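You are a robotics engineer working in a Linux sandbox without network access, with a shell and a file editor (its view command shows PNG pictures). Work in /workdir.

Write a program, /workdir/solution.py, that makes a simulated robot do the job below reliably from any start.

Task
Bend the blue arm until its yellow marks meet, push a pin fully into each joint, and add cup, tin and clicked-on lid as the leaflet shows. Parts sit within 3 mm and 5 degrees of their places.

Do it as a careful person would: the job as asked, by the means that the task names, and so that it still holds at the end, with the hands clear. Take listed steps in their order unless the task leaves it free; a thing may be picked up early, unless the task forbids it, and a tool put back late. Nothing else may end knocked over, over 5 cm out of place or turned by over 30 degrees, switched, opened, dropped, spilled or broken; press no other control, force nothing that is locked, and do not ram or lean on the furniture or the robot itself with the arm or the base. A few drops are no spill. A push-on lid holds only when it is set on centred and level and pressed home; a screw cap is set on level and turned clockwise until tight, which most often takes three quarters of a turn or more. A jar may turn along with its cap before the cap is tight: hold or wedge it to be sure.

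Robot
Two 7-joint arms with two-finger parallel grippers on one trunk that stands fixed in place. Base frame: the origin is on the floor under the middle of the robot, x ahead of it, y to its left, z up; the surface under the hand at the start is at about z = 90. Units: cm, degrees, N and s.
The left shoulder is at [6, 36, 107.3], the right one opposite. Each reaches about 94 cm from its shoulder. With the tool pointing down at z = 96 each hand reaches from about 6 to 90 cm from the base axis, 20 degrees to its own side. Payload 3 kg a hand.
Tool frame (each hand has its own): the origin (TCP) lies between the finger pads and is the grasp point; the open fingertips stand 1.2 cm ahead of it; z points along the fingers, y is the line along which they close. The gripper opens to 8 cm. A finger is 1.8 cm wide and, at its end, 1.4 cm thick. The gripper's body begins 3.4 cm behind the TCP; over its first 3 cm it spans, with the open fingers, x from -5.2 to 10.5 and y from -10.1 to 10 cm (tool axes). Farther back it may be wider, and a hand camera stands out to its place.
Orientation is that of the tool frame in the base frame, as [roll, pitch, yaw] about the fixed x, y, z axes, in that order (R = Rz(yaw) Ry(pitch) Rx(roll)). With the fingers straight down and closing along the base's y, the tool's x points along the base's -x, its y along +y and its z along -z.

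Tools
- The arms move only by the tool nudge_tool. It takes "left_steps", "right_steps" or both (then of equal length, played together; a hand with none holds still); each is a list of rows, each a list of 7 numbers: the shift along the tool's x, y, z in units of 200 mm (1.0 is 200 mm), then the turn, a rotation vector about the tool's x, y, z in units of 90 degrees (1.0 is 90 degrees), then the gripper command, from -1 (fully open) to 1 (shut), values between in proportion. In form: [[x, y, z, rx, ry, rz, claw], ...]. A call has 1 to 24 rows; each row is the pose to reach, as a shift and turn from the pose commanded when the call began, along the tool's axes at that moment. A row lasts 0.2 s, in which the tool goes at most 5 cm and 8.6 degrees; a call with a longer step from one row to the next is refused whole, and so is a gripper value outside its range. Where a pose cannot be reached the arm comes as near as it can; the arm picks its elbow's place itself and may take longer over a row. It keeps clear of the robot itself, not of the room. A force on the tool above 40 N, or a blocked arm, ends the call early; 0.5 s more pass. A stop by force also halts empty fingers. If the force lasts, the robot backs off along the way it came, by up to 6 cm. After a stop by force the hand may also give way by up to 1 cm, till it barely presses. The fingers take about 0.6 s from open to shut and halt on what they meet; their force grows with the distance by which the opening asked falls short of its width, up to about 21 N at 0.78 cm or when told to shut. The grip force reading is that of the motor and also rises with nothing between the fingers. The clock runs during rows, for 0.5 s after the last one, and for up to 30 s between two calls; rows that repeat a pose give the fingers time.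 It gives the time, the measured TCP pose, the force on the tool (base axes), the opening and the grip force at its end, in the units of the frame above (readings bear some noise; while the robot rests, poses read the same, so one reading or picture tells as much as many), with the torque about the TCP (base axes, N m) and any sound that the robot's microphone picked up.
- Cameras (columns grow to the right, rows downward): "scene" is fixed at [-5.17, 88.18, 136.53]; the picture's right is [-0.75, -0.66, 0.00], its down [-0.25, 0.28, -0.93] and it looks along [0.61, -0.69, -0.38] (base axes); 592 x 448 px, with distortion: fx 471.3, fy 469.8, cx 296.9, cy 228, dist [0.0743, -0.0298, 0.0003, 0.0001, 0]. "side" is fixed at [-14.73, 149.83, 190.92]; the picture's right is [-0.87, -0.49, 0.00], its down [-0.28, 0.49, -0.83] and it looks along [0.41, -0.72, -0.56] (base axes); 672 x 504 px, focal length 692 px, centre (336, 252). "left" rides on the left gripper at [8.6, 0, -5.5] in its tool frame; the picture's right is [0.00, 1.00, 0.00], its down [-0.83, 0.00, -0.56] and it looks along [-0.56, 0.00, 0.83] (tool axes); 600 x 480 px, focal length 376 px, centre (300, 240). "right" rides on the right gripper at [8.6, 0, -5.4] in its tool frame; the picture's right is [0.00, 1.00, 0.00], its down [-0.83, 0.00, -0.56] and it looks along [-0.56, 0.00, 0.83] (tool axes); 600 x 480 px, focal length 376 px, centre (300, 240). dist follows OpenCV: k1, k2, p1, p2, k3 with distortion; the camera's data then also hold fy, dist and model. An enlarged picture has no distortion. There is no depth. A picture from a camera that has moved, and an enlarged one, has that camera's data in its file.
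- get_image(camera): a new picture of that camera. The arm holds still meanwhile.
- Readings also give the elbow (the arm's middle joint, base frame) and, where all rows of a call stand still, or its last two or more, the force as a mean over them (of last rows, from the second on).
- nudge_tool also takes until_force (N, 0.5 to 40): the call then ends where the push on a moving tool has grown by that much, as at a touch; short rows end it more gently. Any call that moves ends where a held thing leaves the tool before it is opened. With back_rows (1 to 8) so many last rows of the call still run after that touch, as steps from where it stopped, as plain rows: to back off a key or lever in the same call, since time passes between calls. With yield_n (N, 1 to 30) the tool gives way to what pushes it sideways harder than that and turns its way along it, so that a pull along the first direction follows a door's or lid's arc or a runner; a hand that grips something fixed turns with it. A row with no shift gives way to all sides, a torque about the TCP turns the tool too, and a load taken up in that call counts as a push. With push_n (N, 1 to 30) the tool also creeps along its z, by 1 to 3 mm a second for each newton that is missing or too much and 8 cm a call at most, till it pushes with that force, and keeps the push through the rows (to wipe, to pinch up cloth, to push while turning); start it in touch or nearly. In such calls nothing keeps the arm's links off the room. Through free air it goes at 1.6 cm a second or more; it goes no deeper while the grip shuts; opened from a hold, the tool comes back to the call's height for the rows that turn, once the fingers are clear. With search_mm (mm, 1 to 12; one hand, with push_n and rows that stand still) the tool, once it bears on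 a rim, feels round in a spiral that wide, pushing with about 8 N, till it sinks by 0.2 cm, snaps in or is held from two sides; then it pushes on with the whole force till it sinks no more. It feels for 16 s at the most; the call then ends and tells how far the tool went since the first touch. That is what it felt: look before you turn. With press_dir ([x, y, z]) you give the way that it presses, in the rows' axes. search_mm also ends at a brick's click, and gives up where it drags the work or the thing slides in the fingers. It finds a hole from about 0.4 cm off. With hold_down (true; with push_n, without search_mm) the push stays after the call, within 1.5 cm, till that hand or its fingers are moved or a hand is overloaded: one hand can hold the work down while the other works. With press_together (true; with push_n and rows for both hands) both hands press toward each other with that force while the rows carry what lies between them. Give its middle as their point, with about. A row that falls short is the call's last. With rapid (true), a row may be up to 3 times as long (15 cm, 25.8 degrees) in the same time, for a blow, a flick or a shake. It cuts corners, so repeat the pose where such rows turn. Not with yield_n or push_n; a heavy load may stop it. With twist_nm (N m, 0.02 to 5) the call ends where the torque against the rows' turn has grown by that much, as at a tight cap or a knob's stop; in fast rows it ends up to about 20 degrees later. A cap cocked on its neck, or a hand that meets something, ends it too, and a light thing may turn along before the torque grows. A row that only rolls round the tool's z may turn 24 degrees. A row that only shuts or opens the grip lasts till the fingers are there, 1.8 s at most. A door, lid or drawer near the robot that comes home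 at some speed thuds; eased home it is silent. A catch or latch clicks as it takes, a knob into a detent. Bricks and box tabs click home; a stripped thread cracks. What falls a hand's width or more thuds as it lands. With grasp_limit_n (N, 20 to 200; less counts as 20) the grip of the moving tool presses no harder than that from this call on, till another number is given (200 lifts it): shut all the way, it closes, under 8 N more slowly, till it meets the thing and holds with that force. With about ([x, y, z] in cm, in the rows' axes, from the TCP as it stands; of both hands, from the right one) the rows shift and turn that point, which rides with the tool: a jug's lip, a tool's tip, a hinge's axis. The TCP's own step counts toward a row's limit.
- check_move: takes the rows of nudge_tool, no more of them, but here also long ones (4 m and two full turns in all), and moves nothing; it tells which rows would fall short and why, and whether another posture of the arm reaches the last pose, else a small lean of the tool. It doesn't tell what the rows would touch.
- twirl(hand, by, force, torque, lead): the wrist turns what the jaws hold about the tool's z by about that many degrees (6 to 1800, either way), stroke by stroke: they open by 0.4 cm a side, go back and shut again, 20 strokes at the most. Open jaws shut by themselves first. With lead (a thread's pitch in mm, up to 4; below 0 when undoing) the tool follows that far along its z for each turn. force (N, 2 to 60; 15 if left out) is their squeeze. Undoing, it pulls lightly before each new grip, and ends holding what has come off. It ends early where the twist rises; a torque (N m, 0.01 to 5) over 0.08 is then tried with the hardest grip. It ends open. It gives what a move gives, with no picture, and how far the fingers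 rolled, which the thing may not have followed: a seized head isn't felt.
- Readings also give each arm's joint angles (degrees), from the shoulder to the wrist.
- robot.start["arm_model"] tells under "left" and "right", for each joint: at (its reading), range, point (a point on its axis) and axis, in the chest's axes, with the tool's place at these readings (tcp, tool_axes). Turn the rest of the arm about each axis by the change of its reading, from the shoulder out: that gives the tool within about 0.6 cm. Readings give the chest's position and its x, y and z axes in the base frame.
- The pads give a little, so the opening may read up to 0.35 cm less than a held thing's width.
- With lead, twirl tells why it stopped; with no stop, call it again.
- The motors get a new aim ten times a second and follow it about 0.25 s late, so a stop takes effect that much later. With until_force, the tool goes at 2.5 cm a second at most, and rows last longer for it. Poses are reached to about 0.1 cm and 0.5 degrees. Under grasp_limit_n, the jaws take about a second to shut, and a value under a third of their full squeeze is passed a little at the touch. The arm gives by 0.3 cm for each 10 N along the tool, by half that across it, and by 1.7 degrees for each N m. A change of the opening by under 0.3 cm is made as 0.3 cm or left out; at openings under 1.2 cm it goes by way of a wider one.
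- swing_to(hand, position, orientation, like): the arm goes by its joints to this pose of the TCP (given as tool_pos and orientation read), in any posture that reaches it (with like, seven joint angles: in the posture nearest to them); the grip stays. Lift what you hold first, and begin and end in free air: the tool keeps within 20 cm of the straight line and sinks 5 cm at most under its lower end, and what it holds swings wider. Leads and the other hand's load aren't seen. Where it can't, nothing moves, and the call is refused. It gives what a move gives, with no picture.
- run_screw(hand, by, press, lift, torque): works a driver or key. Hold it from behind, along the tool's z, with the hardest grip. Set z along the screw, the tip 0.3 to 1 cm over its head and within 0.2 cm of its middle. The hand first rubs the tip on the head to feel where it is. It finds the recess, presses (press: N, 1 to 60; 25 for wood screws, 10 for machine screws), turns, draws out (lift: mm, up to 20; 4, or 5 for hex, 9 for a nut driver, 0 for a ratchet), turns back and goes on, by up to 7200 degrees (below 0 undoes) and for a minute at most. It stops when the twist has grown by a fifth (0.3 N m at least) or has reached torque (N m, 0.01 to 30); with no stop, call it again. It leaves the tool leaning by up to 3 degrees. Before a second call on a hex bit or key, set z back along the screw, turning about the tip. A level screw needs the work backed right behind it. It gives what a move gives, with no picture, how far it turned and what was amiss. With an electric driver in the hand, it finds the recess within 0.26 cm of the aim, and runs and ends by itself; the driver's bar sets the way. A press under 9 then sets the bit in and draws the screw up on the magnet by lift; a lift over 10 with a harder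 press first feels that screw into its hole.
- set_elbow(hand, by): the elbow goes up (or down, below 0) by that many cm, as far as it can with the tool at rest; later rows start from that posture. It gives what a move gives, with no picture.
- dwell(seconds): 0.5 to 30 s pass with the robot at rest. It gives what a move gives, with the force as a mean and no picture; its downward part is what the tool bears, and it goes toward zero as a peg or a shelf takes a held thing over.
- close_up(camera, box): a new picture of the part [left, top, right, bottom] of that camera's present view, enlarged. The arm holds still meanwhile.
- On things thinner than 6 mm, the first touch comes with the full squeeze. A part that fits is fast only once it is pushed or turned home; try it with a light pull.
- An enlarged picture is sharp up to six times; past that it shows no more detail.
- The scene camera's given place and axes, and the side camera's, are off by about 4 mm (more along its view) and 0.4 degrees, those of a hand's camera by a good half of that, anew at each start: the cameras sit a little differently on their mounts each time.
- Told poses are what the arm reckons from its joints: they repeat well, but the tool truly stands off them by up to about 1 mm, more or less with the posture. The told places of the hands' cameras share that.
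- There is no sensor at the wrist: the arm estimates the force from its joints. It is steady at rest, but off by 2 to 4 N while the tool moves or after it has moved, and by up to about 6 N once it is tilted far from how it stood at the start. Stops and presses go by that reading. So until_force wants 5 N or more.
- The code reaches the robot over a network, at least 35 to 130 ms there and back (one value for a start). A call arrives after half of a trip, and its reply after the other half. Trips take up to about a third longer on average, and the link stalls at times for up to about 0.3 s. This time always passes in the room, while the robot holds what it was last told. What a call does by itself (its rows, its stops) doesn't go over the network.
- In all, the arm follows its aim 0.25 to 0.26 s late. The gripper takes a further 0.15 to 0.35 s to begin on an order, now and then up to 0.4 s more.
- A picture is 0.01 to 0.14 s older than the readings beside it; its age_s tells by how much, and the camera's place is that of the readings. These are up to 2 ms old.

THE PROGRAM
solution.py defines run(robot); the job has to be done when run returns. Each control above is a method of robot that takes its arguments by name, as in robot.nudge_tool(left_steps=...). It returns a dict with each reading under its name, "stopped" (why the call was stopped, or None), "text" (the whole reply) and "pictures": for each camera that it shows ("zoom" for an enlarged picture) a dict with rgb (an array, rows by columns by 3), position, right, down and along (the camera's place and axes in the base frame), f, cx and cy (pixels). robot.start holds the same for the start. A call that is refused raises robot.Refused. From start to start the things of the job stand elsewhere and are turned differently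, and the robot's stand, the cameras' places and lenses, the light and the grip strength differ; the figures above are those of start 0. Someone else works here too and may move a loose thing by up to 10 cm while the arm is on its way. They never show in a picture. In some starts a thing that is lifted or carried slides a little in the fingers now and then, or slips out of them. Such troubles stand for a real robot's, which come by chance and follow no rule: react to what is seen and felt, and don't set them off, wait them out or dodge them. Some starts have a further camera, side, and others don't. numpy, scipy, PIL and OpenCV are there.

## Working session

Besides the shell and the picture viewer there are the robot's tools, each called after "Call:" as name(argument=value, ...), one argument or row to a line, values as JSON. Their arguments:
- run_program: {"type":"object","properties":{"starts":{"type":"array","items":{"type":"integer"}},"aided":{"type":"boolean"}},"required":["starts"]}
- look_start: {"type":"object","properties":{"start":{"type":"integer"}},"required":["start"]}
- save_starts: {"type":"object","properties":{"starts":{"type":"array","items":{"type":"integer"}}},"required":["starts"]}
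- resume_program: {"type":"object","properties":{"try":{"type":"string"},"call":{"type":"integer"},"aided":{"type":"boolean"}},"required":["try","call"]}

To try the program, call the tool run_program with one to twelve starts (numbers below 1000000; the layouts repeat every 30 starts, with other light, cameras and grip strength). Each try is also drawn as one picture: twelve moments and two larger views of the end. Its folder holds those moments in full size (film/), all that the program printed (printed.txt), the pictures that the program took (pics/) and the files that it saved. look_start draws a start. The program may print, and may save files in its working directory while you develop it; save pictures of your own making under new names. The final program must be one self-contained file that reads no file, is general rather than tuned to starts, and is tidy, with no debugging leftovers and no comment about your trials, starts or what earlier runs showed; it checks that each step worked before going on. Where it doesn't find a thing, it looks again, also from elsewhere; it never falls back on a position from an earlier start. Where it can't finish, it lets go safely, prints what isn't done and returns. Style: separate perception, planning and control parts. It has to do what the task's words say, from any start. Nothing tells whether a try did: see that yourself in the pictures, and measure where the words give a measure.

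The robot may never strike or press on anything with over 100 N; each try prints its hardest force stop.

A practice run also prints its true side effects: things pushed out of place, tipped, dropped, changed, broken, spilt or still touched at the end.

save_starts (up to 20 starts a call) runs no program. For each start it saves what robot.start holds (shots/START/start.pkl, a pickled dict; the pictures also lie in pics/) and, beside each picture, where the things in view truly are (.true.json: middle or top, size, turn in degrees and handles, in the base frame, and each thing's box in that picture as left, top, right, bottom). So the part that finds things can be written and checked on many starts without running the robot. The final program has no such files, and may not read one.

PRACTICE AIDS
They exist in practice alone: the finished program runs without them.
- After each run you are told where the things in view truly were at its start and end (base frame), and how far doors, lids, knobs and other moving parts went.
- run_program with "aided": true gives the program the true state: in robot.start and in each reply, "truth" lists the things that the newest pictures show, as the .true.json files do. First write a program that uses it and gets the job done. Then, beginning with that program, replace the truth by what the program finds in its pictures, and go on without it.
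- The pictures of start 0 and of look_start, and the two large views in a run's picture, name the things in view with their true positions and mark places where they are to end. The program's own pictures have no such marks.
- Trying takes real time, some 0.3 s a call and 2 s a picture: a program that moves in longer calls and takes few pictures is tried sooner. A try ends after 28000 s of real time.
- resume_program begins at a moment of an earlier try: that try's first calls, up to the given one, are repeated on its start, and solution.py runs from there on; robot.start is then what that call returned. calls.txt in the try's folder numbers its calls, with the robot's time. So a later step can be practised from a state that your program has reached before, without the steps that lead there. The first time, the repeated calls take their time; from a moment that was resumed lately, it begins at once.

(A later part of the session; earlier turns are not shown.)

View /tmp/m.png

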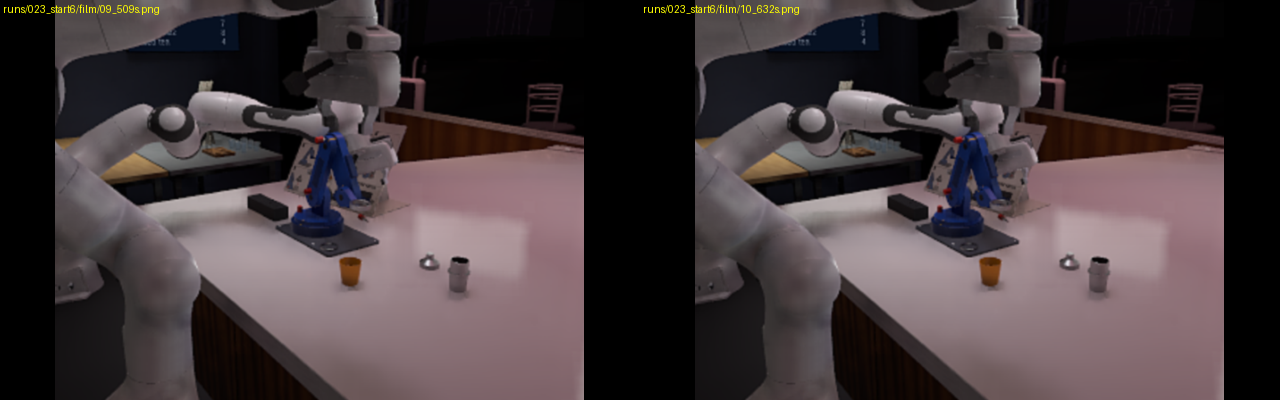

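```bash
cd /workdir && wc -l src/*.py dev/*.py && cat src/k_job.py
```

```text
   222 src/a_geometry.py
   227 src/b_shapes.py
   220 src/c_edges.py
   103 src/d_find.py
    99 src/d_parts.py
   199 src/e_tracker.py
    58 src/f_kinematics.py
   279 src/g_motion.py
    27 src/g_move_looks.py
   414 src/h_ways.py
   169 src/j_control.py
   401 src/k_job.py
    36 dev/ba0.py
    21 dev/c1.py
    11 dev/c10.py
     9 dev/c11.py
    29 dev/c12.py
     7 dev/c13.py
    12 dev/c14.py
     7 dev/c15.py
    16 dev/c16.py
     9 dev/c2.py
    10 dev/c3.py
    14 dev/c4.py
     4 dev/c5.py
    13 dev/c6.py
    12 dev/c7.py
     7 dev/c8.py
    13 dev/c9.py
    21 dev/data.py
    17 dev/e1.py
    27 dev/e2.py
    32 dev/e3.py
    25 dev/e4.py
    15 dev/e5.py
    21 dev/e6.py
    16 dev/e7.py
     7 dev/e8.py
    16 dev/env.py
    17 dev/fitpin.py
    24 dev/fitrev.py
    59 dev/fitshape.py
    26 dev/gen.py
    15 dev/handview.py
     9 dev/hardset.py
    22 dev/ik1.py
    44 dev/lib0.py
    49 dev/lib1.py
    25 dev/log.py
    22 dev/null1.py
    17 dev/s_search.py
    10 dev/shape0.py
    13 dev/t1.py
    24 dev/t2.py
    19 dev/t3.py
     9 dev/t4.py
    21 dev/tb.py
    17 dev/tc.py
     6 dev/th.py
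    21 dev/th1.py
    48 dev/th2.py
    18 dev/th3.py
    19 dev/th4.py
    10 dev/tpick.py
    38 dev/tplan.py
    11 dev/tq.py
    16 dev/tscene.py
    11 dev/util.py
     7 dev/v1.py
  3492 total


# --------------------------------------------------------------------------
# Control: looking, bending and carrying
# --------------------------------------------------------------------------

TOUCH = {"until_force": 12.0}
# Places from which the camera sees the marks, in the turret's frame.
ARM_EYES = (vec(-28, -6, 30), vec(-22, -20, 34), vec(-24, 10, 32))


class Worker:
    """Carries out single steps, each checked by sight or touch. One that fails ends in free air."""

    def __init__(self, robot):
        self.mover, self.tracker = Mover(robot), Tracker()
        self.scene, self.planner = self.tracker.scene, self.mover.planner
        self.held = self.hold = self.carrier = None

    def look_from(self, eye, target, names=HANDS):
        known = self.scene.arm is not None
        obstacles = self.scene.solids() if known else UNKNOWN
        way = self.mover.cheapest([look_ways(eye, target, obstacles, obstacles if known else ())], names, 60, 4)
        if way is None:
            raise Setback("there is no place to look from")
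        hand = self.mover.begin(way)
        log("  from", hand.name, (hand.aim @ CAMERA).p, hand.joints, way.cost)
        hand.set_gap(8.0)
        return hand

    def observe(self, hand):
        """Take a picture and bring the scene up to date."""
        view = hand.picture()
        view.shows_arm = self.tracker.follow_arm(view)
        self.tracker.follow_parts(view, self.held)
        log("  look", view.shows_arm, self.scene.arm, " ".join("%d" % min(9, 10 * q) if n > 12 else "-" for n, q in zip(*self.tracker.last.parts)), self.tracker.last.count, [(t.kind, t.pose.p) for t in self.scene.things if not t.sure], truth_arm(self.mover.readings))
        return view

    def close_look(self, hand, view, thing):
        """An enlarged picture of the part of a view in which a thing is expected."""
        pixels = view.project(thing.skin())
        low, high = pixels.min(0) - 35, pixels.max(0) + 35
        half = view.size * min(1.0, ((high - low) / view.size).max()) / 2
        middle = np.clip((low + high) / 2, half, view.size - half)
        close = hand.picture(np.concatenate([middle - half, middle + half]).round())
        close.camera = self.tracker.camera(close, self.tracker.mounts)
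        return close

    def survey(self, shift):
        for hand in self.mover.hands.values():
            hand.go(hand.pose.shifted(Z * max(0, 130 - hand.pose.p[2])), pace=4)
        views = [self.look_from(eye + shift, target, [name]).picture() for name, eye, target in SURVEY]
        if not self.tracker.survey(views):
            raise Setback("the blue arm was not found")
        log("survey", self.scene.arm, self.tracker.mounts, [(t.kind, t.pose.p) for t in self.scene.things], [(k, p.p, azimuth(p.R[:, 0])) for k, (_, p) in self.scene.furniture.items()])

    def inspect_arm(self):
        """Look at the blue arm from the side that bears its marks, and see that its parts are in place."""
        frame, seen = link_poses(self.scene.arm)[1], False
        for eye in ARM_EYES:
            view = self.observe(self.look_from(frame(eye), frame(vec(-4, -7, 15))))
            seen = view.shows_arm or self.tracker.find_joints([view]) or seen
            if seen and all(thing.confirmed for thing in self.scene.riders()):
                return
        if not seen:
            raise Setback("the blue arm cannot be made out")
        for thing in self.scene.riders():
            if not thing.confirmed:
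                print(f"The {thing.slot} is not seen in its place.")
                self.scene.lose(thing)

    def inspect_spot(self, spot):
        return self.observe(self.look_from(spot + vec(-12, 0, 34), spot))

    def checked(self, hand, ways):
        """The cheapest of the ways that the hand can take from where it stands."""
        for way in sorted(ways, key=lambda way: way.cost):
            if self.planner.still_open(hand.name, way, self.mover.postures(hand.name)):
                return way
        raise Setback("the way is no longer free")

    def bend(self, joint, way):
        scene, grip, opening = self.scene, way.choice, way.steps[0].gap
        hand = self.mover.begin(way)
        log("bend", joint, hand.name, hand.joints, way.cost, grip.link)
        self.observe(hand)
        way = self.checked(hand, bend_ways(scene, joint, [grip]))
        hand.set_gap(opening)
        hand.go(*way.poses[:2])
        try:
            if hand.go(way.poses[2], pace=0.5, **TOUCH):
                raise Setback("the hand met something")
            hand.set_gap(0.0)
            if abs(hand.gap - grip.width) > 0.5:
                raise Setback("the link is not between the fingers")
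            frame = link_poses(scene.arm)[joint + 1]
            turned = hand.turn_about(frame.p, frame.R @ (X if joint else Z), -scene.arm[4 + joint])
            log("  turned", turned, hand.force, (hand.aim.inverse() @ hand.pose).p)
            scene.set_arm(with_angle(scene.arm, joint, scene.arm[4 + joint] + turned))
        finally:
            self.tracker.loosen(np.where(np.arange(4) == joint, 2.0, 0.7))
            hand.set_gap(opening)
            hand.go(hand.aim.backed(9))

    def sighted(self, hand, way):
        """The poses of a way to pick a thing up, for the place where a new picture shows it."""
        thing, expected = way.thing, way.steps[2].pose(way.hold.seat.p)
        view = self.observe(hand)
        log("  seen", thing.view is view, thing.pose.p, thing.pose.z)
        if not thing.sure or np.linalg.norm(thing.pose.p - expected) > 2:
            raise Setback(f"the {thing.kind} is not where it was")
        return self.checked(hand, pick_ways(self.scene, thing, [way.hold], way.choice)).poses[:3]

    def pick(self, way):
        thing, hold = way.thing, way.hold
        hand = self.mover.begin(way)
        log("pick", thing.kind, thing.pose.p, hand.name, hand.joints, way.cost, hold.seat.z, hold.width, way.choice)
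        hand.set_gap(8.0)
        clear, raised, grip = self.sighted(hand, way)
        hand.set_gap(hold.opening)
        try:
            if hand.go(clear, raised, pace=0.5, **TOUCH):
                raise Setback(f"the hand met something above the {thing.kind}")
            clear, raised, grip = self.sighted(hand, way)
            if hand.go(raised, grip, pace=0.4, **TOUCH):
                raise Setback(f"the hand met something at the {thing.kind}")
            hand.set_gap(0.0)
            log("  grip", hand.gap, hand.force)
            if not hold.fits(hand.gap):
                raise Setback(f"the {thing.kind} is not between the fingers")
        except Setback:
            hand.set_gap(hold.opening)
            hand.go(raised, clear, pace=1.0)
            hand.set_gap(8.0)
            self.observe(hand)
            raise
        self.held, self.hold, self.carrier = thing, hold, hand
        hand.go(raised, clear, pace=1.0)
        self.inspect_load()

    def shove(self, way):
        """Push a thing along the table, to where there is room to take it."""
        thing, lay, poses = way.thing, way.thing.pose, way.poses
        hand = self.mover.begin(way)
        log("shove", thing.kind, thing.pose.p, hand.name, hand.joints, way.cost, way.choice, way.steps[0].gap, poses[2].z)
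        hand.set_gap(8.0)
        self.observe(hand)
        if not thing.sure or np.linalg.norm(thing.pose.p - lay.p) > 1:
            raise Setback(f"the {thing.kind} is not where it was")
        hand.set_gap(way.steps[0].gap)
        if hand.go(*poses[:3], pace=0.4, **TOUCH):
            hand.go(*poses[1::-1], pace=1.0)
            raise Setback(f"the hand met something at the {thing.kind}")
        stopped = hand.go(poses[-1], pace=0.25, **TOUCH)
        log("  shoved", stopped, hand.pose.p - poses[2].p, hand.force)
        thing.pose = lay.shifted((hand.pose.p - poses[2].p) * (1, 1, 0))
        hand.go(*poses[2::-1], pace=1.0)
        self.scene.lose(thing)
        self.inspect_spot(thing.middle)

    def feel_load(self):
        """Make sure that the part is still held."""
        thing = self.held
        thing.pose = self.carrier.pose @ self.hold.seat
        if not self.hold.fits(self.carrier.gap):
            self.held, thing.pose = None, settled(thing.kind, thing.pose, self.scene)
            self.scene.lose(thing)
            raise Setback(f"the {thing.kind} slipped out of the fingers")

    def inspect_load(self):
        """Measure how the held part sits between the fingers."""
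        hand, thing = self.carrier, self.held
        self.feel_load()
        view = self.close_look(hand, self.observe(hand), thing)
        pose = self.tracker.in_hand(thing, view)
        log("  held", self.tracker.last.quality, self.tracker.last.count, pose and ((view.tool.inverse() @ pose).p, (view.tool.inverse() @ pose).z), "true", truth(self.mover.readings, thing, view.tool))
        if pose is not None:
            thing.pose, self.hold = pose, self.hold.seated(view.tool.inverse() @ pose)

    def lined_up(self, hand, way):
        """A way to put the held part down, for how it and its goal stand in a new picture."""
        self.inspect_load()
        goal = slot_goal(self.scene, way.goal.slot) if way.goal.slot else way.goal
        return self.checked(hand, place_ways(self.scene, self.held, [self.hold], goal, way.choice))

    def place(self, way):
        thing, hand = self.held, self.mover.begin(way)
        log("place", thing.kind, hand.joints, way.cost, way.choice, way.goal.pose.p)
        back = [hand.aim]
        try:
            way = self.lined_up(hand, way)
            back = way.poses[1::-1]
            if hand.go(*way.poses[:2], pace=0.5, **TOUCH):
                raise Setback(f"the {thing.kind} met something on its way")
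            way = self.lined_up(hand, way)
            goal, (_, before, inside, *pressing, after, clear) = way.goal, way.poses
            hand.go(before)
            self.insert(hand, goal, inside, bool(pressing))
            thing.pose = goal.pose
            if goal.slot == "lid":
                self.press_lid(hand)
        except Setback:
            hand.go(*back, pace=0.8)
            raise
        hand.set_gap(self.hold.opening)
        self.held = None
        try:
            if pressing:
                self.press_pin(hand, thing, goal, *pressing)
            if goal.slot:
                self.scene.attach(thing, goal.slot, goal.link)
                self.tracker.loosen((0.4, 1.0, 1.0, 1.0))
        finally:
            hand.go(after, clear, pace=1.0)

    def insert(self, hand, goal, inside, into_hole):
        """Move the held part in. A pin whose tip lands beside its hole feels round for it."""
        def short():
            return (inside.p - hand.pose.p) @ goal.way

        stopped = hand.go(inside, pace=0.2, until_force=9.0)
        log("  in", stopped, short(), hand.force, goal.pose.p)
        depth = (hand.pose(self.hold.seat(PIN_TIP * Z)) - goal.pose(HEAD_HALF * Z)) @ goal.way
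        if into_hole and short() > 0.35 and abs(depth) < 0.7:
            hand.feel_in(goal.way)
            log("  felt", short(), hand.pose.p - inside.p, hand.force)
            hand.go(hand.aim.shifted(min(0.0, short()) * goal.way), pace=0.3)
        if short() > 0.35 or not self.hold.fits(hand.gap):
            self.tracker.loosen((0.4, 0.7, 0.7, 0.7))
            hand.go(hand.aim.shifted(-max(0.0, depth) * goal.way), pace=0.3)
            raise Setback(f"the {self.held.kind} did not go in")

    def press_pin(self, hand, pin, goal, behind, home):
        """Push a pin home with the shut fingers. It is home where they are stopped at its seat."""
        hand.go(behind, pace=0.5)
        hand.set_gap(0.0)
        for force in (12.0, 25.0):
            stopped = hand.go(home.shifted((0.5 + 0.035 * force) * goal.way), pace=0.15, until_force=force)
            short = (home.p - hand.pose.p) @ goal.way
            log("  pressed", stopped, short, hand.force)
            if -0.6 < short < 0.4:
                return
        self.scene.lose(pin)
        raise Setback("the pin did not go home")

    def press_lid(self, hand):
        """Follow the ring as it sinks by the joints' play, then press along the tin until the lid snaps."""
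        sunk, poses = sinking(self.scene.arm, hand.aim)
        down, hand.heard = -link_poses(sunk)[4].z, ""
        hand.go(*poses, pace=0.2, until_force=15.0)
        self.scene.set_arm(sunk)
        self.tracker.loosen((0.4, 1.5, 1.5, 1.5))
        for _ in range(14):
            log("  lid", hand.pose.p, hand.force, hand.heard)
            if "snap" in hand.heard or "click" in hand.heard:
                self.held.pose = slot_goal(self.scene, "lid").pose
                return hand.go(hand.pose.shifted(-0.1 * down), pace=0.3)
            if -hand.force @ down > 33 or hand.go(hand.aim.shifted(0.2 * down), pace=0.1):
                break
        raise Setback("the lid did not click")


# --------------------------------------------------------------------------
# The job
# --------------------------------------------------------------------------

# How far from its mark each joint may stand for its pin to go in.
MARK_TOLERANCE = (0.8, 1.5, 1.5, 1.5)
ATTEMPTS = 12


class Job:
    """Goes through the leaflet, always taking up the first step that is not done."""

    def __init__(self, robot):
        self.worker = Worker(robot)
        self.mover, self.tracker, self.scene = self.worker.mover, self.worker.tracker, self.worker.scene
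        self.transfers = Transfers(self.mover.planner, self.scene, self.mover.postures)
        self.attempts = collections.Counter()

    def tolerance(self, joint):
        """How far a joint may stand from its mark. A pinned one that has given is set straight a few times only."""
        if not self.scene.filled(SLOTS[joint]):
            return MARK_TOLERANCE[joint]
        return 2.0 if self.attempts[JOINTS[joint]] < 5 else PLAY + 1.0

    def undone(self):
        if self.scene.arm is None:
            return ["survey", *JOINTS, *SLOTS]
        bent = [name for joint, name in enumerate(JOINTS) if abs(self.scene.arm[4 + joint]) > self.tolerance(joint)]
        return bent + [slot for slot in SLOTS if not self.scene.filled(slot)]

    def survey(self, attempt):
        self.worker.survey(3 * min(attempt, 1) * heading(140 * attempt))
        for kind in COUNTS:
            self.search(kind, 4)

    def search(self, kind, looks):
        """Look for missing parts of a kind, beginning where they were last."""
        near = next((thing.pose.p for thing in self.scene.loose(kind) if not thing.sure), self.scene.arm[:3])
        for _ in range(looks):
            spot = self.tracker.next_to_search(near) if self.tracker.missing(kind) > 0 else None
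            if spot is None:
                return
            with contextlib.suppress(Setback):
                self.worker.inspect_spot(spot)

    def bend(self, joint):
        way = self.mover.cheapest([bend_ways(self.scene, joint, grips) for grips in GRIPS[joint]])
        if way is None:
            raise Setback("there is no way to take hold of it")
        try:
            self.worker.bend(joint, way)
        finally:
            self.worker.inspect_arm()

    def candidates(self, kind):
        """The loose parts of a kind whose places are known."""
        if not any(thing.sure for thing in self.scene.loose(kind)):
            self.tracker.search_anew()
            self.search(kind, 12)
        things = [thing for thing in self.scene.loose(kind) if thing.sure]
        if not things:
            raise Setback(f"no {kind} is to be seen")
        return things

    def free(self, things):
        """Push one of the things, for none of which there is a grip, into the open."""
        for thing in things:
            self.worker.inspect_spot(thing.middle)
            way = self.transfers.shove(thing) if thing.sure else None
            if way:
                return self.worker.shove(way)
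        raise Setback(f"there is no way to bring the {things[0].kind} to its place")

    def deliver(self, goals):
        """Bring the held part to one of the goals, or else put it down on the table."""
        worker = self.worker
        worker.feel_load()
        load = (worker.carrier.name, worker.held, worker.hold)
        way = self.transfers.onward(*load, goals) or self.transfers.onward(*load, table_goals(self.scene, worker.held, 4))
        if way is None:
            raise Setback(f"there is no way to put the {worker.held.kind} down")
        worker.place(way)
        if way.goal.slot:
            worker.inspect_arm()
        else:
            worker.carrier.set_gap(8.0)
            worker.observe(worker.carrier)

    def install(self, slot):
        """Take a part one move nearer to a slot: into it, to a better place on the table, or into the open."""
        goal = slot_goal(self.scene, slot)
        if self.worker.held:
            return self.deliver([goal] if self.worker.hold.fitting and self.attempts[slot] % 4 else [])
        things = self.candidates(slot.split()[-1])
        pair = self.transfers.plan(things, goal)
        if pair is None:
            return self.free(things)
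        pick, place = pair
        self.transfers.failures[pick.hold] += 1
        self.worker.pick(pick)
        self.deliver([place.goal])
        self.transfers.failures[pick.hold] -= self.scene.filled(slot) or not place.goal.slot

    def take_up(self, step):
        held = self.worker.held
        if held and held.kind != step.split()[-1]:
            self.deliver([])
        elif step in SLOTS:
            self.install(step)
        elif step in JOINTS:
            self.bend(JOINTS.index(step))
        else:
            self.survey(self.attempts[step])

    def run(self):
        while self.undone() and self.attempts[self.undone()[0]] < ATTEMPTS:
            step = self.undone()[0]
            try:
                self.take_up(step)
            except Setback as setback:
                print(f"{step.capitalize()}: {setback}.")
                log("SETBACK", setback)
            self.attempts[step] += 1
        self.finish()

    def finish(self):
        """Put down what is held, take the hands away and tell what is not done."""
        for _ in range(3):
            with contextlib.suppress(Setback):
                if self.worker.held:
                    self.deliver([])
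                for name in HANDS:
                    self.mover.park(name, UNKNOWN if self.scene.arm is None else self.scene.solids())
                break
        print("Not done: " + ", ".join(self.undone()) + "." if self.undone() else "Done.")


def run(robot):
    Job(robot).run()
```

```bash
cd /workdir && cat src/h_ways.py
```

```text
# --------------------------------------------------------------------------
# Planning: ways to bend the joints
# --------------------------------------------------------------------------


class Grip:
    """Where the tool takes hold of a link: its pose in the link's frame, the width there and the solids touched."""

    def __init__(self, link, pose, width, touched, cost):
        self.link, self.pose, self.width, self.touched, self.cost = link, pose, width, touched, cost


def grip_poses(x, spot, side):
    """The two poses that come from one side onto a spot in a link's plane and close across that plane."""
    return [Pose(np.append(x, spot), axes(np.append(0, -polar(side)), np.append(0, polar(side + flip))))
            for flip in (90, -90)]


def arm_grips(link, touched, faces, along, places, edges):
    return [Grip(link, pose, faces[1] - faces[0] + 0.2, touched,
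                 abs(lean) / 60 + abs(place - places[1]) / 8 + (edge - edges[0]) / 3)
            for place in places for edge in edges for lean in (-40, -20, 0, 20, 40)
            for pose in grip_poses(np.mean(faces), place * polar(along) + edge * polar(along - 90), along - 90 + lean)]


def ring_grips():
    """Grips across the wrist's ring. Those with the fingertips alone leave room for the tin."""
    centre = Pose((*WRIST_RING[:2], 0))
    sides = [(side, 0.0) for side in (90, 98, 106, 113, 120, 130, 140)] + [(side, 0.7) for side in (150, 156, 162, 170, 180)]
    return [Grip(4, centre @ Pose(R=spin(Z * turn)) @ pose.backed(back), 5.1, LINKS[4][-1:],
                 abs(side - 120) / 60 + abs(turn) / 40)
            for side, back in sides for turn in (0, -12, 12, -25, 25, -40, 40) for pose in grip_poses(0, (0, 0), side)]


UPPER_GRIPS = arm_grips(2, LINKS[2][:1], FRONT, 110, (9, 11, 12.5), (1.0, 1.8))
FOREARM_GRIPS = arm_grips(3, LINKS[3][:2], BACK, 235, (6.5, 8, 9.5), (2.2, 2.9))
# For each joint, the sets of grips by which it can be bent.
GRIPS = ((FOREARM_GRIPS, UPPER_GRIPS), (UPPER_GRIPS,), (FOREARM_GRIPS,), (ring_grips(),))


def bend_ways(scene, joint, grips):
    """Ways that take hold of one link, turn a joint until its marks meet, and let go."""
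    link, opening = grips[0].link, min(8.0, grips[0].width + 2.6)
    stages = []
    for angle in np.linspace(scene.arm[4 + joint], 0, 5):
        arm = with_angle(scene.arm, joint, angle)
        solids = scene.solids(arm=arm)
        stages.append((link_poses(arm)[link], [part for part in solids if part[0] not in grips[0].touched],
                       [part for part in solids if part[0] in grips[0].touched]))

    def near(grip, stage, back=0.0):
        frame, others, touched = stages[stage]
        return Step((frame @ grip.pose).backed(back), opening, others, touched)

    def far(grip, stage):
        frame, others, touched = stages[stage]
        return Step((frame @ grip.pose).backed(9.0), opening, others + touched, room=SWING_ROOM)

    short_lever = joint == 0 and link == 2
    return [Way([far(grip, 0), near(grip, 0, 4.0)] + [near(grip, stage) for stage in range(5)]
                + [near(grip, 4, 4.0), far(grip, 4)], grip.cost + 1.5 * short_lever, grip, link) for grip in grips]


# --------------------------------------------------------------------------
# Planning: ways to pick parts up and to put them in
# --------------------------------------------------------------------------

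ROLLS = range(0, 360, 15)
RISE, AWAY = 2.5, 7.5
# How far above its seat the lid comes to rest before it is pressed.
LID_PROUD = 0.3


class Hold:
    """A part's frame in the tool's, its width between the fingers, and whether it can be put in so."""

    def __init__(self, kind, seat, width, cost, fitting=True):
        self.kind, self.seat, self.width, self.cost, self.fitting = kind, seat, width, cost, fitting
        self.opening = min(8.0, width + (1.8 if kind == "pin" else 2.4))
        self.load = np.array([(*seat(Z * z), radius) for z, radius in BULK[kind]])

    def seated(self, seat):
        return Hold(self.kind, seat, self.width, self.cost, self.fitting)

    def fits(self, gap):
        return self.width - 0.45 < gap < self.width + 0.4

    def tool_for(self, pose, roll):
        return pose @ Pose(R=spin(Z * roll)) @ self.seat.inverse()


def leaning(lean):
    """The directions down and level, in the frame of a tool that leans with its camera low."""
    turn = spin(Y * lean)
    return turn @ Z, turn @ X


def pin_holds():
    """Holds across the head, across the shaft and from end to end, just clear of the table."""
    holds = []
    for lean in (-45, -30, -15, 0, 15, 30):
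        down, level = leaning(lean)
        line = fingertip(down) - 0.57 * down + level * np.linspace(-2, 2, 161)[:, None]
        spot = line[finger_solids(0)[0].clearance(line + 0.5 * Y) < 0].mean(0)
        for sign in (1, -1):
            for axis, place, width, cost in ((sign * level, 0.0, 1.6, 0.0), (sign * level, 2.9, 0.6, 0.6),
                                             (sign * Y, 1.8, 5.4, 0.8)):
                fitting = place == 0 and axis[2] > -0.01
                holds.append(Hold("pin", Pose(spot - place * axis, axes(axis, -down)), width,
                                  cost + abs(lean) / 90 + 0.5 * (axis[0] > 0 and fitting), fitting))
    return holds


def vessel_holds(kind, places):
    """Holds from above and from the side at places (height, width, cost) along the axis."""
    holds = []
    for (height, width, cost), lean in itertools.product(places, (0, 20, 41, 46, -20, -45, -65, -90)):
        down, level = leaning(lean)
        seat = Pose(down * (height + fingertip(down) @ down), axes(-down, level))
        holds.append(Hold(kind, seat, width, cost + abs(lean) / 60))
    return holds


HOLDS = {"pin": pin_holds(), "tin": vessel_holds("tin", [(4.75, 4.0, 0.0)]),
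         "lid": vessel_holds("lid", [(2.15, 1.76, 0.0)]), "cup": vessel_holds("cup", [(3.2, 5.0, 0.0)])}


class Goal:
    """Where a part is to go, the direction and length of its last run, and the slot and link that take it."""

    def __init__(self, pose, way, run, slot=None, link=None, cost=0.0):
        self.pose, self.way, self.run, self.slot, self.link, self.cost = pose, way, run, slot, link, cost


# The places for the parts, in the leaflet's order.
SLOTS = tuple(f"{joint} pin" for joint in JOINTS) + ("tin", "lid", "cup")


def slot_goal(scene, slot):
    frames = link_poses(scene.arm)
    if slot == "cup":
        return Goal(frame_on(frames[0](np.append(CUP_RING[:2], PLATE_TOP)), Z), -Z, 2.0, slot, 0)
    if slot in ("tin", "lid"):
        foot, run = (0.0, TIN_FLANGE + 1.2) if slot == "tin" else (LID_FOOT, 2.6)
        up = frames[4].z
        return Goal(frame_on(frames[4](WRIST_RING) + (foot - TIN_FLANGE) * up, up), -up, run, slot, 4)
    link, mouth, way = HOLES[SLOTS.index(slot)]
    way = frames[link].R @ way
    return Goal(frame_on(frames[link](mouth) - HEAD_HALF * way, way), way, SHAFT + 1.0, slot, link)


def sinking(arm, tool):
    """The blue arm's values once a load on its ring has used up the play, and the poses that follow the ring there."""
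    sunk = np.concatenate([arm[:5], np.full(3, PLAY)])
    seat = link_poses(arm)[4].inverse() @ tool
    return sunk, [link_poses(values)[4] @ seat for values in np.linspace(arm, sunk, 5)[1:]]


def table_goals(scene, thing, count):
    """Free places on the table, near the thing and far from all else, to lay or stand it on."""
    spots = balls(np.arange(36, 56, 3), np.arange(max(-45, scene.arm[1] - 55), min(45, scene.arm[1] + 33), 3), (TABLE + 2,), 0)
    room = clearance(spots[:, None], scene.solids([thing]), 11.0)
    costs = 0.5 * (11 - room) + 0.02 * np.linalg.norm(spots[:, :3] - thing.pose.p, axis=1)
    costs += 0.02 * np.abs(spots[:, 0] - 45)
    goals = []
    for _ in range(count):
        spot, cost = spots[costs.argmin(), :3], costs.min()
        costs = np.where(np.linalg.norm(spots[:, :3] - spot, axis=1) < 13, np.inf, costs)
        if thing.kind == "pin":
            goals += [Goal(frame_on(spot + Z * (HEAD_RADIUS - 2) - 1.8 * heading(turn), heading(turn)), -Z, RISE,
                           cost=cost) for turn in range(0, 360, 45)]
        else:
            goals.append(Goal(frame_on(spot - 2 * Z, Z), -Z, RISE, cost=cost))
    return goals


def ways_out(way, tool):
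    """Directions in which a hand may leave after backing out against the given way, with their cost."""
    return [(-way, 0.0), (unit(-way - 1.2 * tool.z), 0.15), (unit(-way - X + 0.3 * Z), 0.4)]


def in_sight(tool, point):
    """Whether a hand's camera has a point well within its picture."""
    across, down, along = (tool @ CAMERA).inverse()(point)
    return abs(across) < 0.6 * along and -0.45 * along < down < 0.3 * along


def pick_ways(scene, thing, holds, only=None):
    """Ways that come down on a thing, take it and lift it."""
    others, own = scene.solids([thing]), thing.solids(thing.pose)
    everything, middle = others + own, thing.middle
    ways = []
    for hold, roll in itertools.product(holds, [only[0]] if only else ROLLS):
        grip = hold.tool_for(thing.pose, roll)
        if grip.z[2] < 0.1 and abs(grip.R[2, 1]) < 0.4:
            raised = grip.shifted(RISE * Z)
            for exit_, (out, cost) in enumerate(ways_out(-Z, grip)):
                if not only or exit_ == only[1]:
                    clear = raised.shifted(AWAY * out)
                    steps = [Step(clear, hold.opening, everything, room=SWING_ROOM),
                             Step(raised, hold.opening, others, own), Step(grip, hold.opening, others, own),
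                             Step(raised, hold.width, others, load=hold.load),
                             Step(clear, hold.width, others, load=hold.load, room=SWING_ROOM)]
                    cost += hold.cost + 2 * abs(grip.R[2, 1]) + (not in_sight(clear, middle))
                    way = Way(steps, cost, (roll, exit_), hold)
                    way.thing, way.hold, way.goal = thing, hold, None
                    ways.append(way)
    return ways


def pressing_pose(tool, goal):
    """The pose in which the leading edge of the shut fingers lies on the head of a seated pin."""
    return Pose(goal.pose(-HEAD_HALF * Z) - tool.R @ fingertip(goal.way @ tool.R), tool.R)


def place_ways(scene, thing, holds, goal, only=None):
    """Ways that bring a held thing to a goal and leave it there.

    A pin is left standing proud in its hole and is then pressed home with the fingertips.
    """
    others, own = scene.solids([thing]), thing.solids(goal.pose)
    pressed = thing.kind == "pin" and goal.slot is not None
    prouds = (1.0, 1.5, 2.0) if pressed else (LID_PROUD,) if goal.slot == "lid" else (0.0,)
    ways = []
    for hold, roll in itertools.product(holds, [only[0]] if only else ROLLS):
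        home = hold.tool_for(goal.pose, roll)
        if home.z[2] > 0.1 or (goal.slot is None and abs(home.R[2, 1]) > 0.4):
            continue
        before = home.shifted(-goal.run * goal.way)
        for (exit_, (out, cost)), proud in itertools.product(enumerate(ways_out(goal.way, home)), prouds):
            if only and (exit_, proud) != only[1:]:
                continue
            clear = before.shifted((AWAY - 2.0) * out)
            steps = [Step(clear, hold.width, others, load=hold.load, room=SWING_ROOM),
                     Step(before, hold.width, others, load=hold.load),
                     Step(home.shifted(-proud * goal.way), hold.opening, others)]
            if pressed:
                press = pressing_pose(home, goal)
                steps += [Step(press.shifted(-(proud + 1.0) * goal.way), hold.opening, others),
                          Step(press, 0.0, others)]
            gap = 0.0 if pressed else hold.opening
            steps += [Step(before, gap, others, own), Step(clear, gap, others + own, room=SWING_ROOM)]
            way = Way(steps, goal.cost + cost + 0.5 * proud, (roll, exit_, proud), hold)
            way.thing, way.hold, way.goal = thing, hold, goal
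            ways.append(way)
    return ways


class Pusher:
    """A tool that pushes things along the table with its lower fingertip, or with both shut."""

    def __init__(self, gap, tilt, lean, yaw):
        self.gap, self.cost = gap, abs(tilt) / 40 + abs(lean) / 60
        self.turn = spin(Z * yaw) @ spin(X * (180 + tilt)) @ spin(Y * lean)
        points = finger_balls(gap)[:, :3] @ self.turn.T
        self.tip = points[points[:, 2] < points[:, 2].min() + 1.0]

    def behind(self, spot, way):
        """The tool's pose in which the tip, on its way, has just come to a spot."""
        path = axes(Z, way)
        ahead, across, up = (self.tip @ path).T
        return Pose(spot - path @ vec(ahead.max(), across.mean(), up.min()), self.turn)


# A pushing fingertip passes just over the table, or just over the blue arm's plate.
PUSH_HEIGHTS = (0.3, PLATE_TOP + 0.2)


def pusher_probes(scene, thing):
    """Ways that bring each kind of pusher to where a thing is, to tell which ones have room there."""
    others, spot = scene.solids([thing]), np.append(thing.pose.p[:2], TABLE + PUSH_HEIGHTS[1])
    hands = [(0.0, tilt) for tilt in (0, -20, 20)] + [(8.0, tilt) for tilt in (-12, 12, -25, 25, -40, 40)]
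    pushers = [Pusher(gap, tilt, lean, yaw) for (gap, tilt), lean, yaw
               in itertools.product(hands, range(-45, 46, 15), range(0, 360, 15))]
    return [Way([Step(pusher.behind(spot, X), pusher.gap, others)], pusher.cost, pusher) for pusher in pushers]


def free_shifts(scene, thing):
    """Shifts along the table that a thing has room for, first those that bring it most into the open."""
    others, bulk, found = scene.solids([thing]), thing.bulk(), []
    for turn, length in itertools.product(range(0, 360, 20), (4, 7, 11)):
        shift = length * heading(azimuth(thing.pose.z) + turn)
        passed = bulk + np.linspace(0.1, 1, 10)[:, None, None] * np.append(shift, 0)
        x, y, _ = thing.middle + shift
        if x > AREA_X[0] + 5 and clearance(passed, others).min() > min(0.3, clearance(bulk, others) - 0.1):
            room = clearance(balls([x], [y], TABLE + vec(1, 7, 14, 21), 0)[:, None], others, 12.0)
            found.append((0.1 * length + 0.3 * shift[0] - room.clip(0, (4, 12, 12, 12)).sum(), shift))
    return [shift for _, shift in sorted(found, key=lambda pair: pair[0])]


def shove_ways(scene, thing, pushers, shift):
    """Ways that come down behind a thing and push it along the table. They are left as they were entered."""
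    others, own, way = scene.solids([thing]), thing.solids(thing.pose), unit(shift)
    moved = thing.solids(thing.pose.shifted(shift))
    ahead, across, _ = ((thing.bulk()[:, :3] - thing.pose.p) @ axes(Z, way)).T
    radii = thing.bulk()[:, 3]
    spot = thing.pose.p - way * ((radii - ahead)[np.abs(across) < radii + 1.2].max() + 0.6)
    ways = []
    for pusher, height in itertools.product(pushers, PUSH_HEIGHTS):
        start = pusher.behind(np.append(spot[:2], scene.floor_at(thing.pose.p) + height), way)
        raised, stroke = start.shifted(RISE * Z), shift + 0.6 * way
        for out, cost in ways_out(-Z, start):
            steps = [Step(raised.shifted(AWAY * out), pusher.gap, others + own, room=SWING_ROOM)]
            steps += [Step(pose, pusher.gap, others + own) for pose in (raised, start)]
            steps += [Step(start.shifted(share * stroke), pusher.gap, others) for share in (0.25, 0.5, 0.75)]
            steps += [Step(start.shifted(stroke), pusher.gap, others, moved)]
            ways.append(Way(steps, pusher.cost + cost + height, shift))
            ways[-1].thing = thing
    return ways


class Transfers:
    """Finds a pick and a place that go together, if need be by way of a free spot on the table."""

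    def __init__(self, planner, scene, postures):
        self.planner, self.scene, self.postures = planner, scene, postures
        self.failures = collections.Counter()

    def best(self, hand, ways, keep, seeds=6):
        """The cheapest reachable way for each hold."""
        distinct = {}
        for way in sorted(ways, key=lambda way: way.cost):
            distinct.setdefault((way.hold, way.goal, way.choice[0]), way)
        found = self.planner.reachable(hand, list(distinct.values()), self.postures(hand), keep, seeds)
        return {way.hold: way for way in reversed(found)}

    def picks(self, things, holds):
        """For each hand and hold, the cheapest way to pick up one of the things."""
        found = {}
        for thing in things:
            ways = self.planner.clear_ways(pick_ways(self.scene, thing, holds))
            for hand in HANDS:
                for hold, way in self.best(hand, ways, 24).items():
                    way.cost += 0.7 * self.failures[hold]
                    if (hand, hold) not in found or way.cost < found[hand, hold].cost:
                        found[hand, hold] = way
        return found

    def places(self, thing, holds, goals, hands=HANDS, room=1.0):
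        """For each hand and hold, the cheapest way to bring the thing to one of the goals."""
        ways = [way for goal in goals for way in self.planner.clear_ways(
            [way.with_room(room) for way in place_ways(self.scene, thing, holds, goal)])]
        return {(hand, hold): way for hand in hands for hold, way in self.best(hand, ways, 24).items()}

    @staticmethod
    def cheapest(picks, places):
        pairs = [(picks[key], places[key]) for key in picks if key in places]
        return min(pairs, key=lambda pair: pair[0].cost + pair[1].cost, default=None)

    def finals(self, thing, goal):
        """The ways in which a thing can be put in at its goal, and the holds that they use."""
        finals = self.places(thing, [hold for hold in HOLDS[thing.kind] if hold.fitting], [goal])
        return finals, list(dict.fromkeys(hold for _, hold in finals))

    def stops(self, thing, finals, useful):
        """Places on the table from which the thing can be taken to its goal, the cheapest first."""
        stops, lies = [], thing.pose
        for stop in table_goals(self.scene, thing, 3):
            thing.pose = stop.pose
            onward = self.cheapest(self.picks([thing], useful), finals)
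            if onward:
                stop.cost += onward[0].cost + onward[1].cost
                stops.append(stop)
        thing.pose = lies
        return sorted(stops, key=lambda stop: stop.cost)[:8]

    def plan(self, things, goal):
        """A pick and a place that bring one of the things to the goal, or at least nearer to it."""
        finals, useful = self.finals(things[0], goal)
        direct = self.cheapest(self.picks(things, useful), finals)
        cost = direct[0].cost + direct[1].cost if direct else np.inf
        if not finals or cost < 9:
            return direct
        firsts = sorted(self.picks(things, HOLDS[things[0].kind]).items(), key=lambda item: item[1].cost)
        for thing in dict.fromkeys(way.thing for _, way in firsts):
            mine = dict([(key, way) for key, way in firsts if way.thing is thing][:8])
            holds = list(dict.fromkeys(hold for _, hold in mine))
            pair = self.cheapest(mine, self.places(thing, holds, self.stops(thing, finals, useful)))
            if pair and pair[0].cost + pair[1].cost < cost + 1:
                return pair
        return direct

    def onward(self, hand, thing, hold, goals):
        """The cheapest way for a hand to bring what it holds to one of the goals, or None."""
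        for room in (1.0, 0.4):
            for way in self.places(thing, [hold], goals, [hand], room).values():
                return way
        return None

    def shoves(self, thing):
        """For each free shift that a hand can give a thing, the cheapest way to do so."""
        def reachable(ways, keep):
            ways = self.planner.clear_ways(ways)
            return sorted((way for hand in HANDS
                           for way in self.planner.reachable(hand, ways, self.postures(hand), keep, 6)),
                          key=lambda way: way.cost)

        pushers = list(dict.fromkeys(way.choice for way in reachable(pusher_probes(self.scene, thing), 300)))[:100]
        for shift in free_shifts(self.scene, thing):
            yield from reachable(shove_ways(self.scene, thing, pushers, shift), 30)[:1]

    def shove(self, thing):
        """A way to push a thing to where it can be picked up, or at least toward there; or None."""
        ways, lies = [], thing.pose
        for way in itertools.islice(self.shoves(thing), 10):
            thing.pose = lies.shifted(way.choice)
            easy = any(pick.cost < 4 for pick in self.picks([thing], HOLDS[thing.kind]).values())
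            thing.pose = lies
            if easy:
                return way
            ways.append(way)
        return ways[0] if ways else None
```

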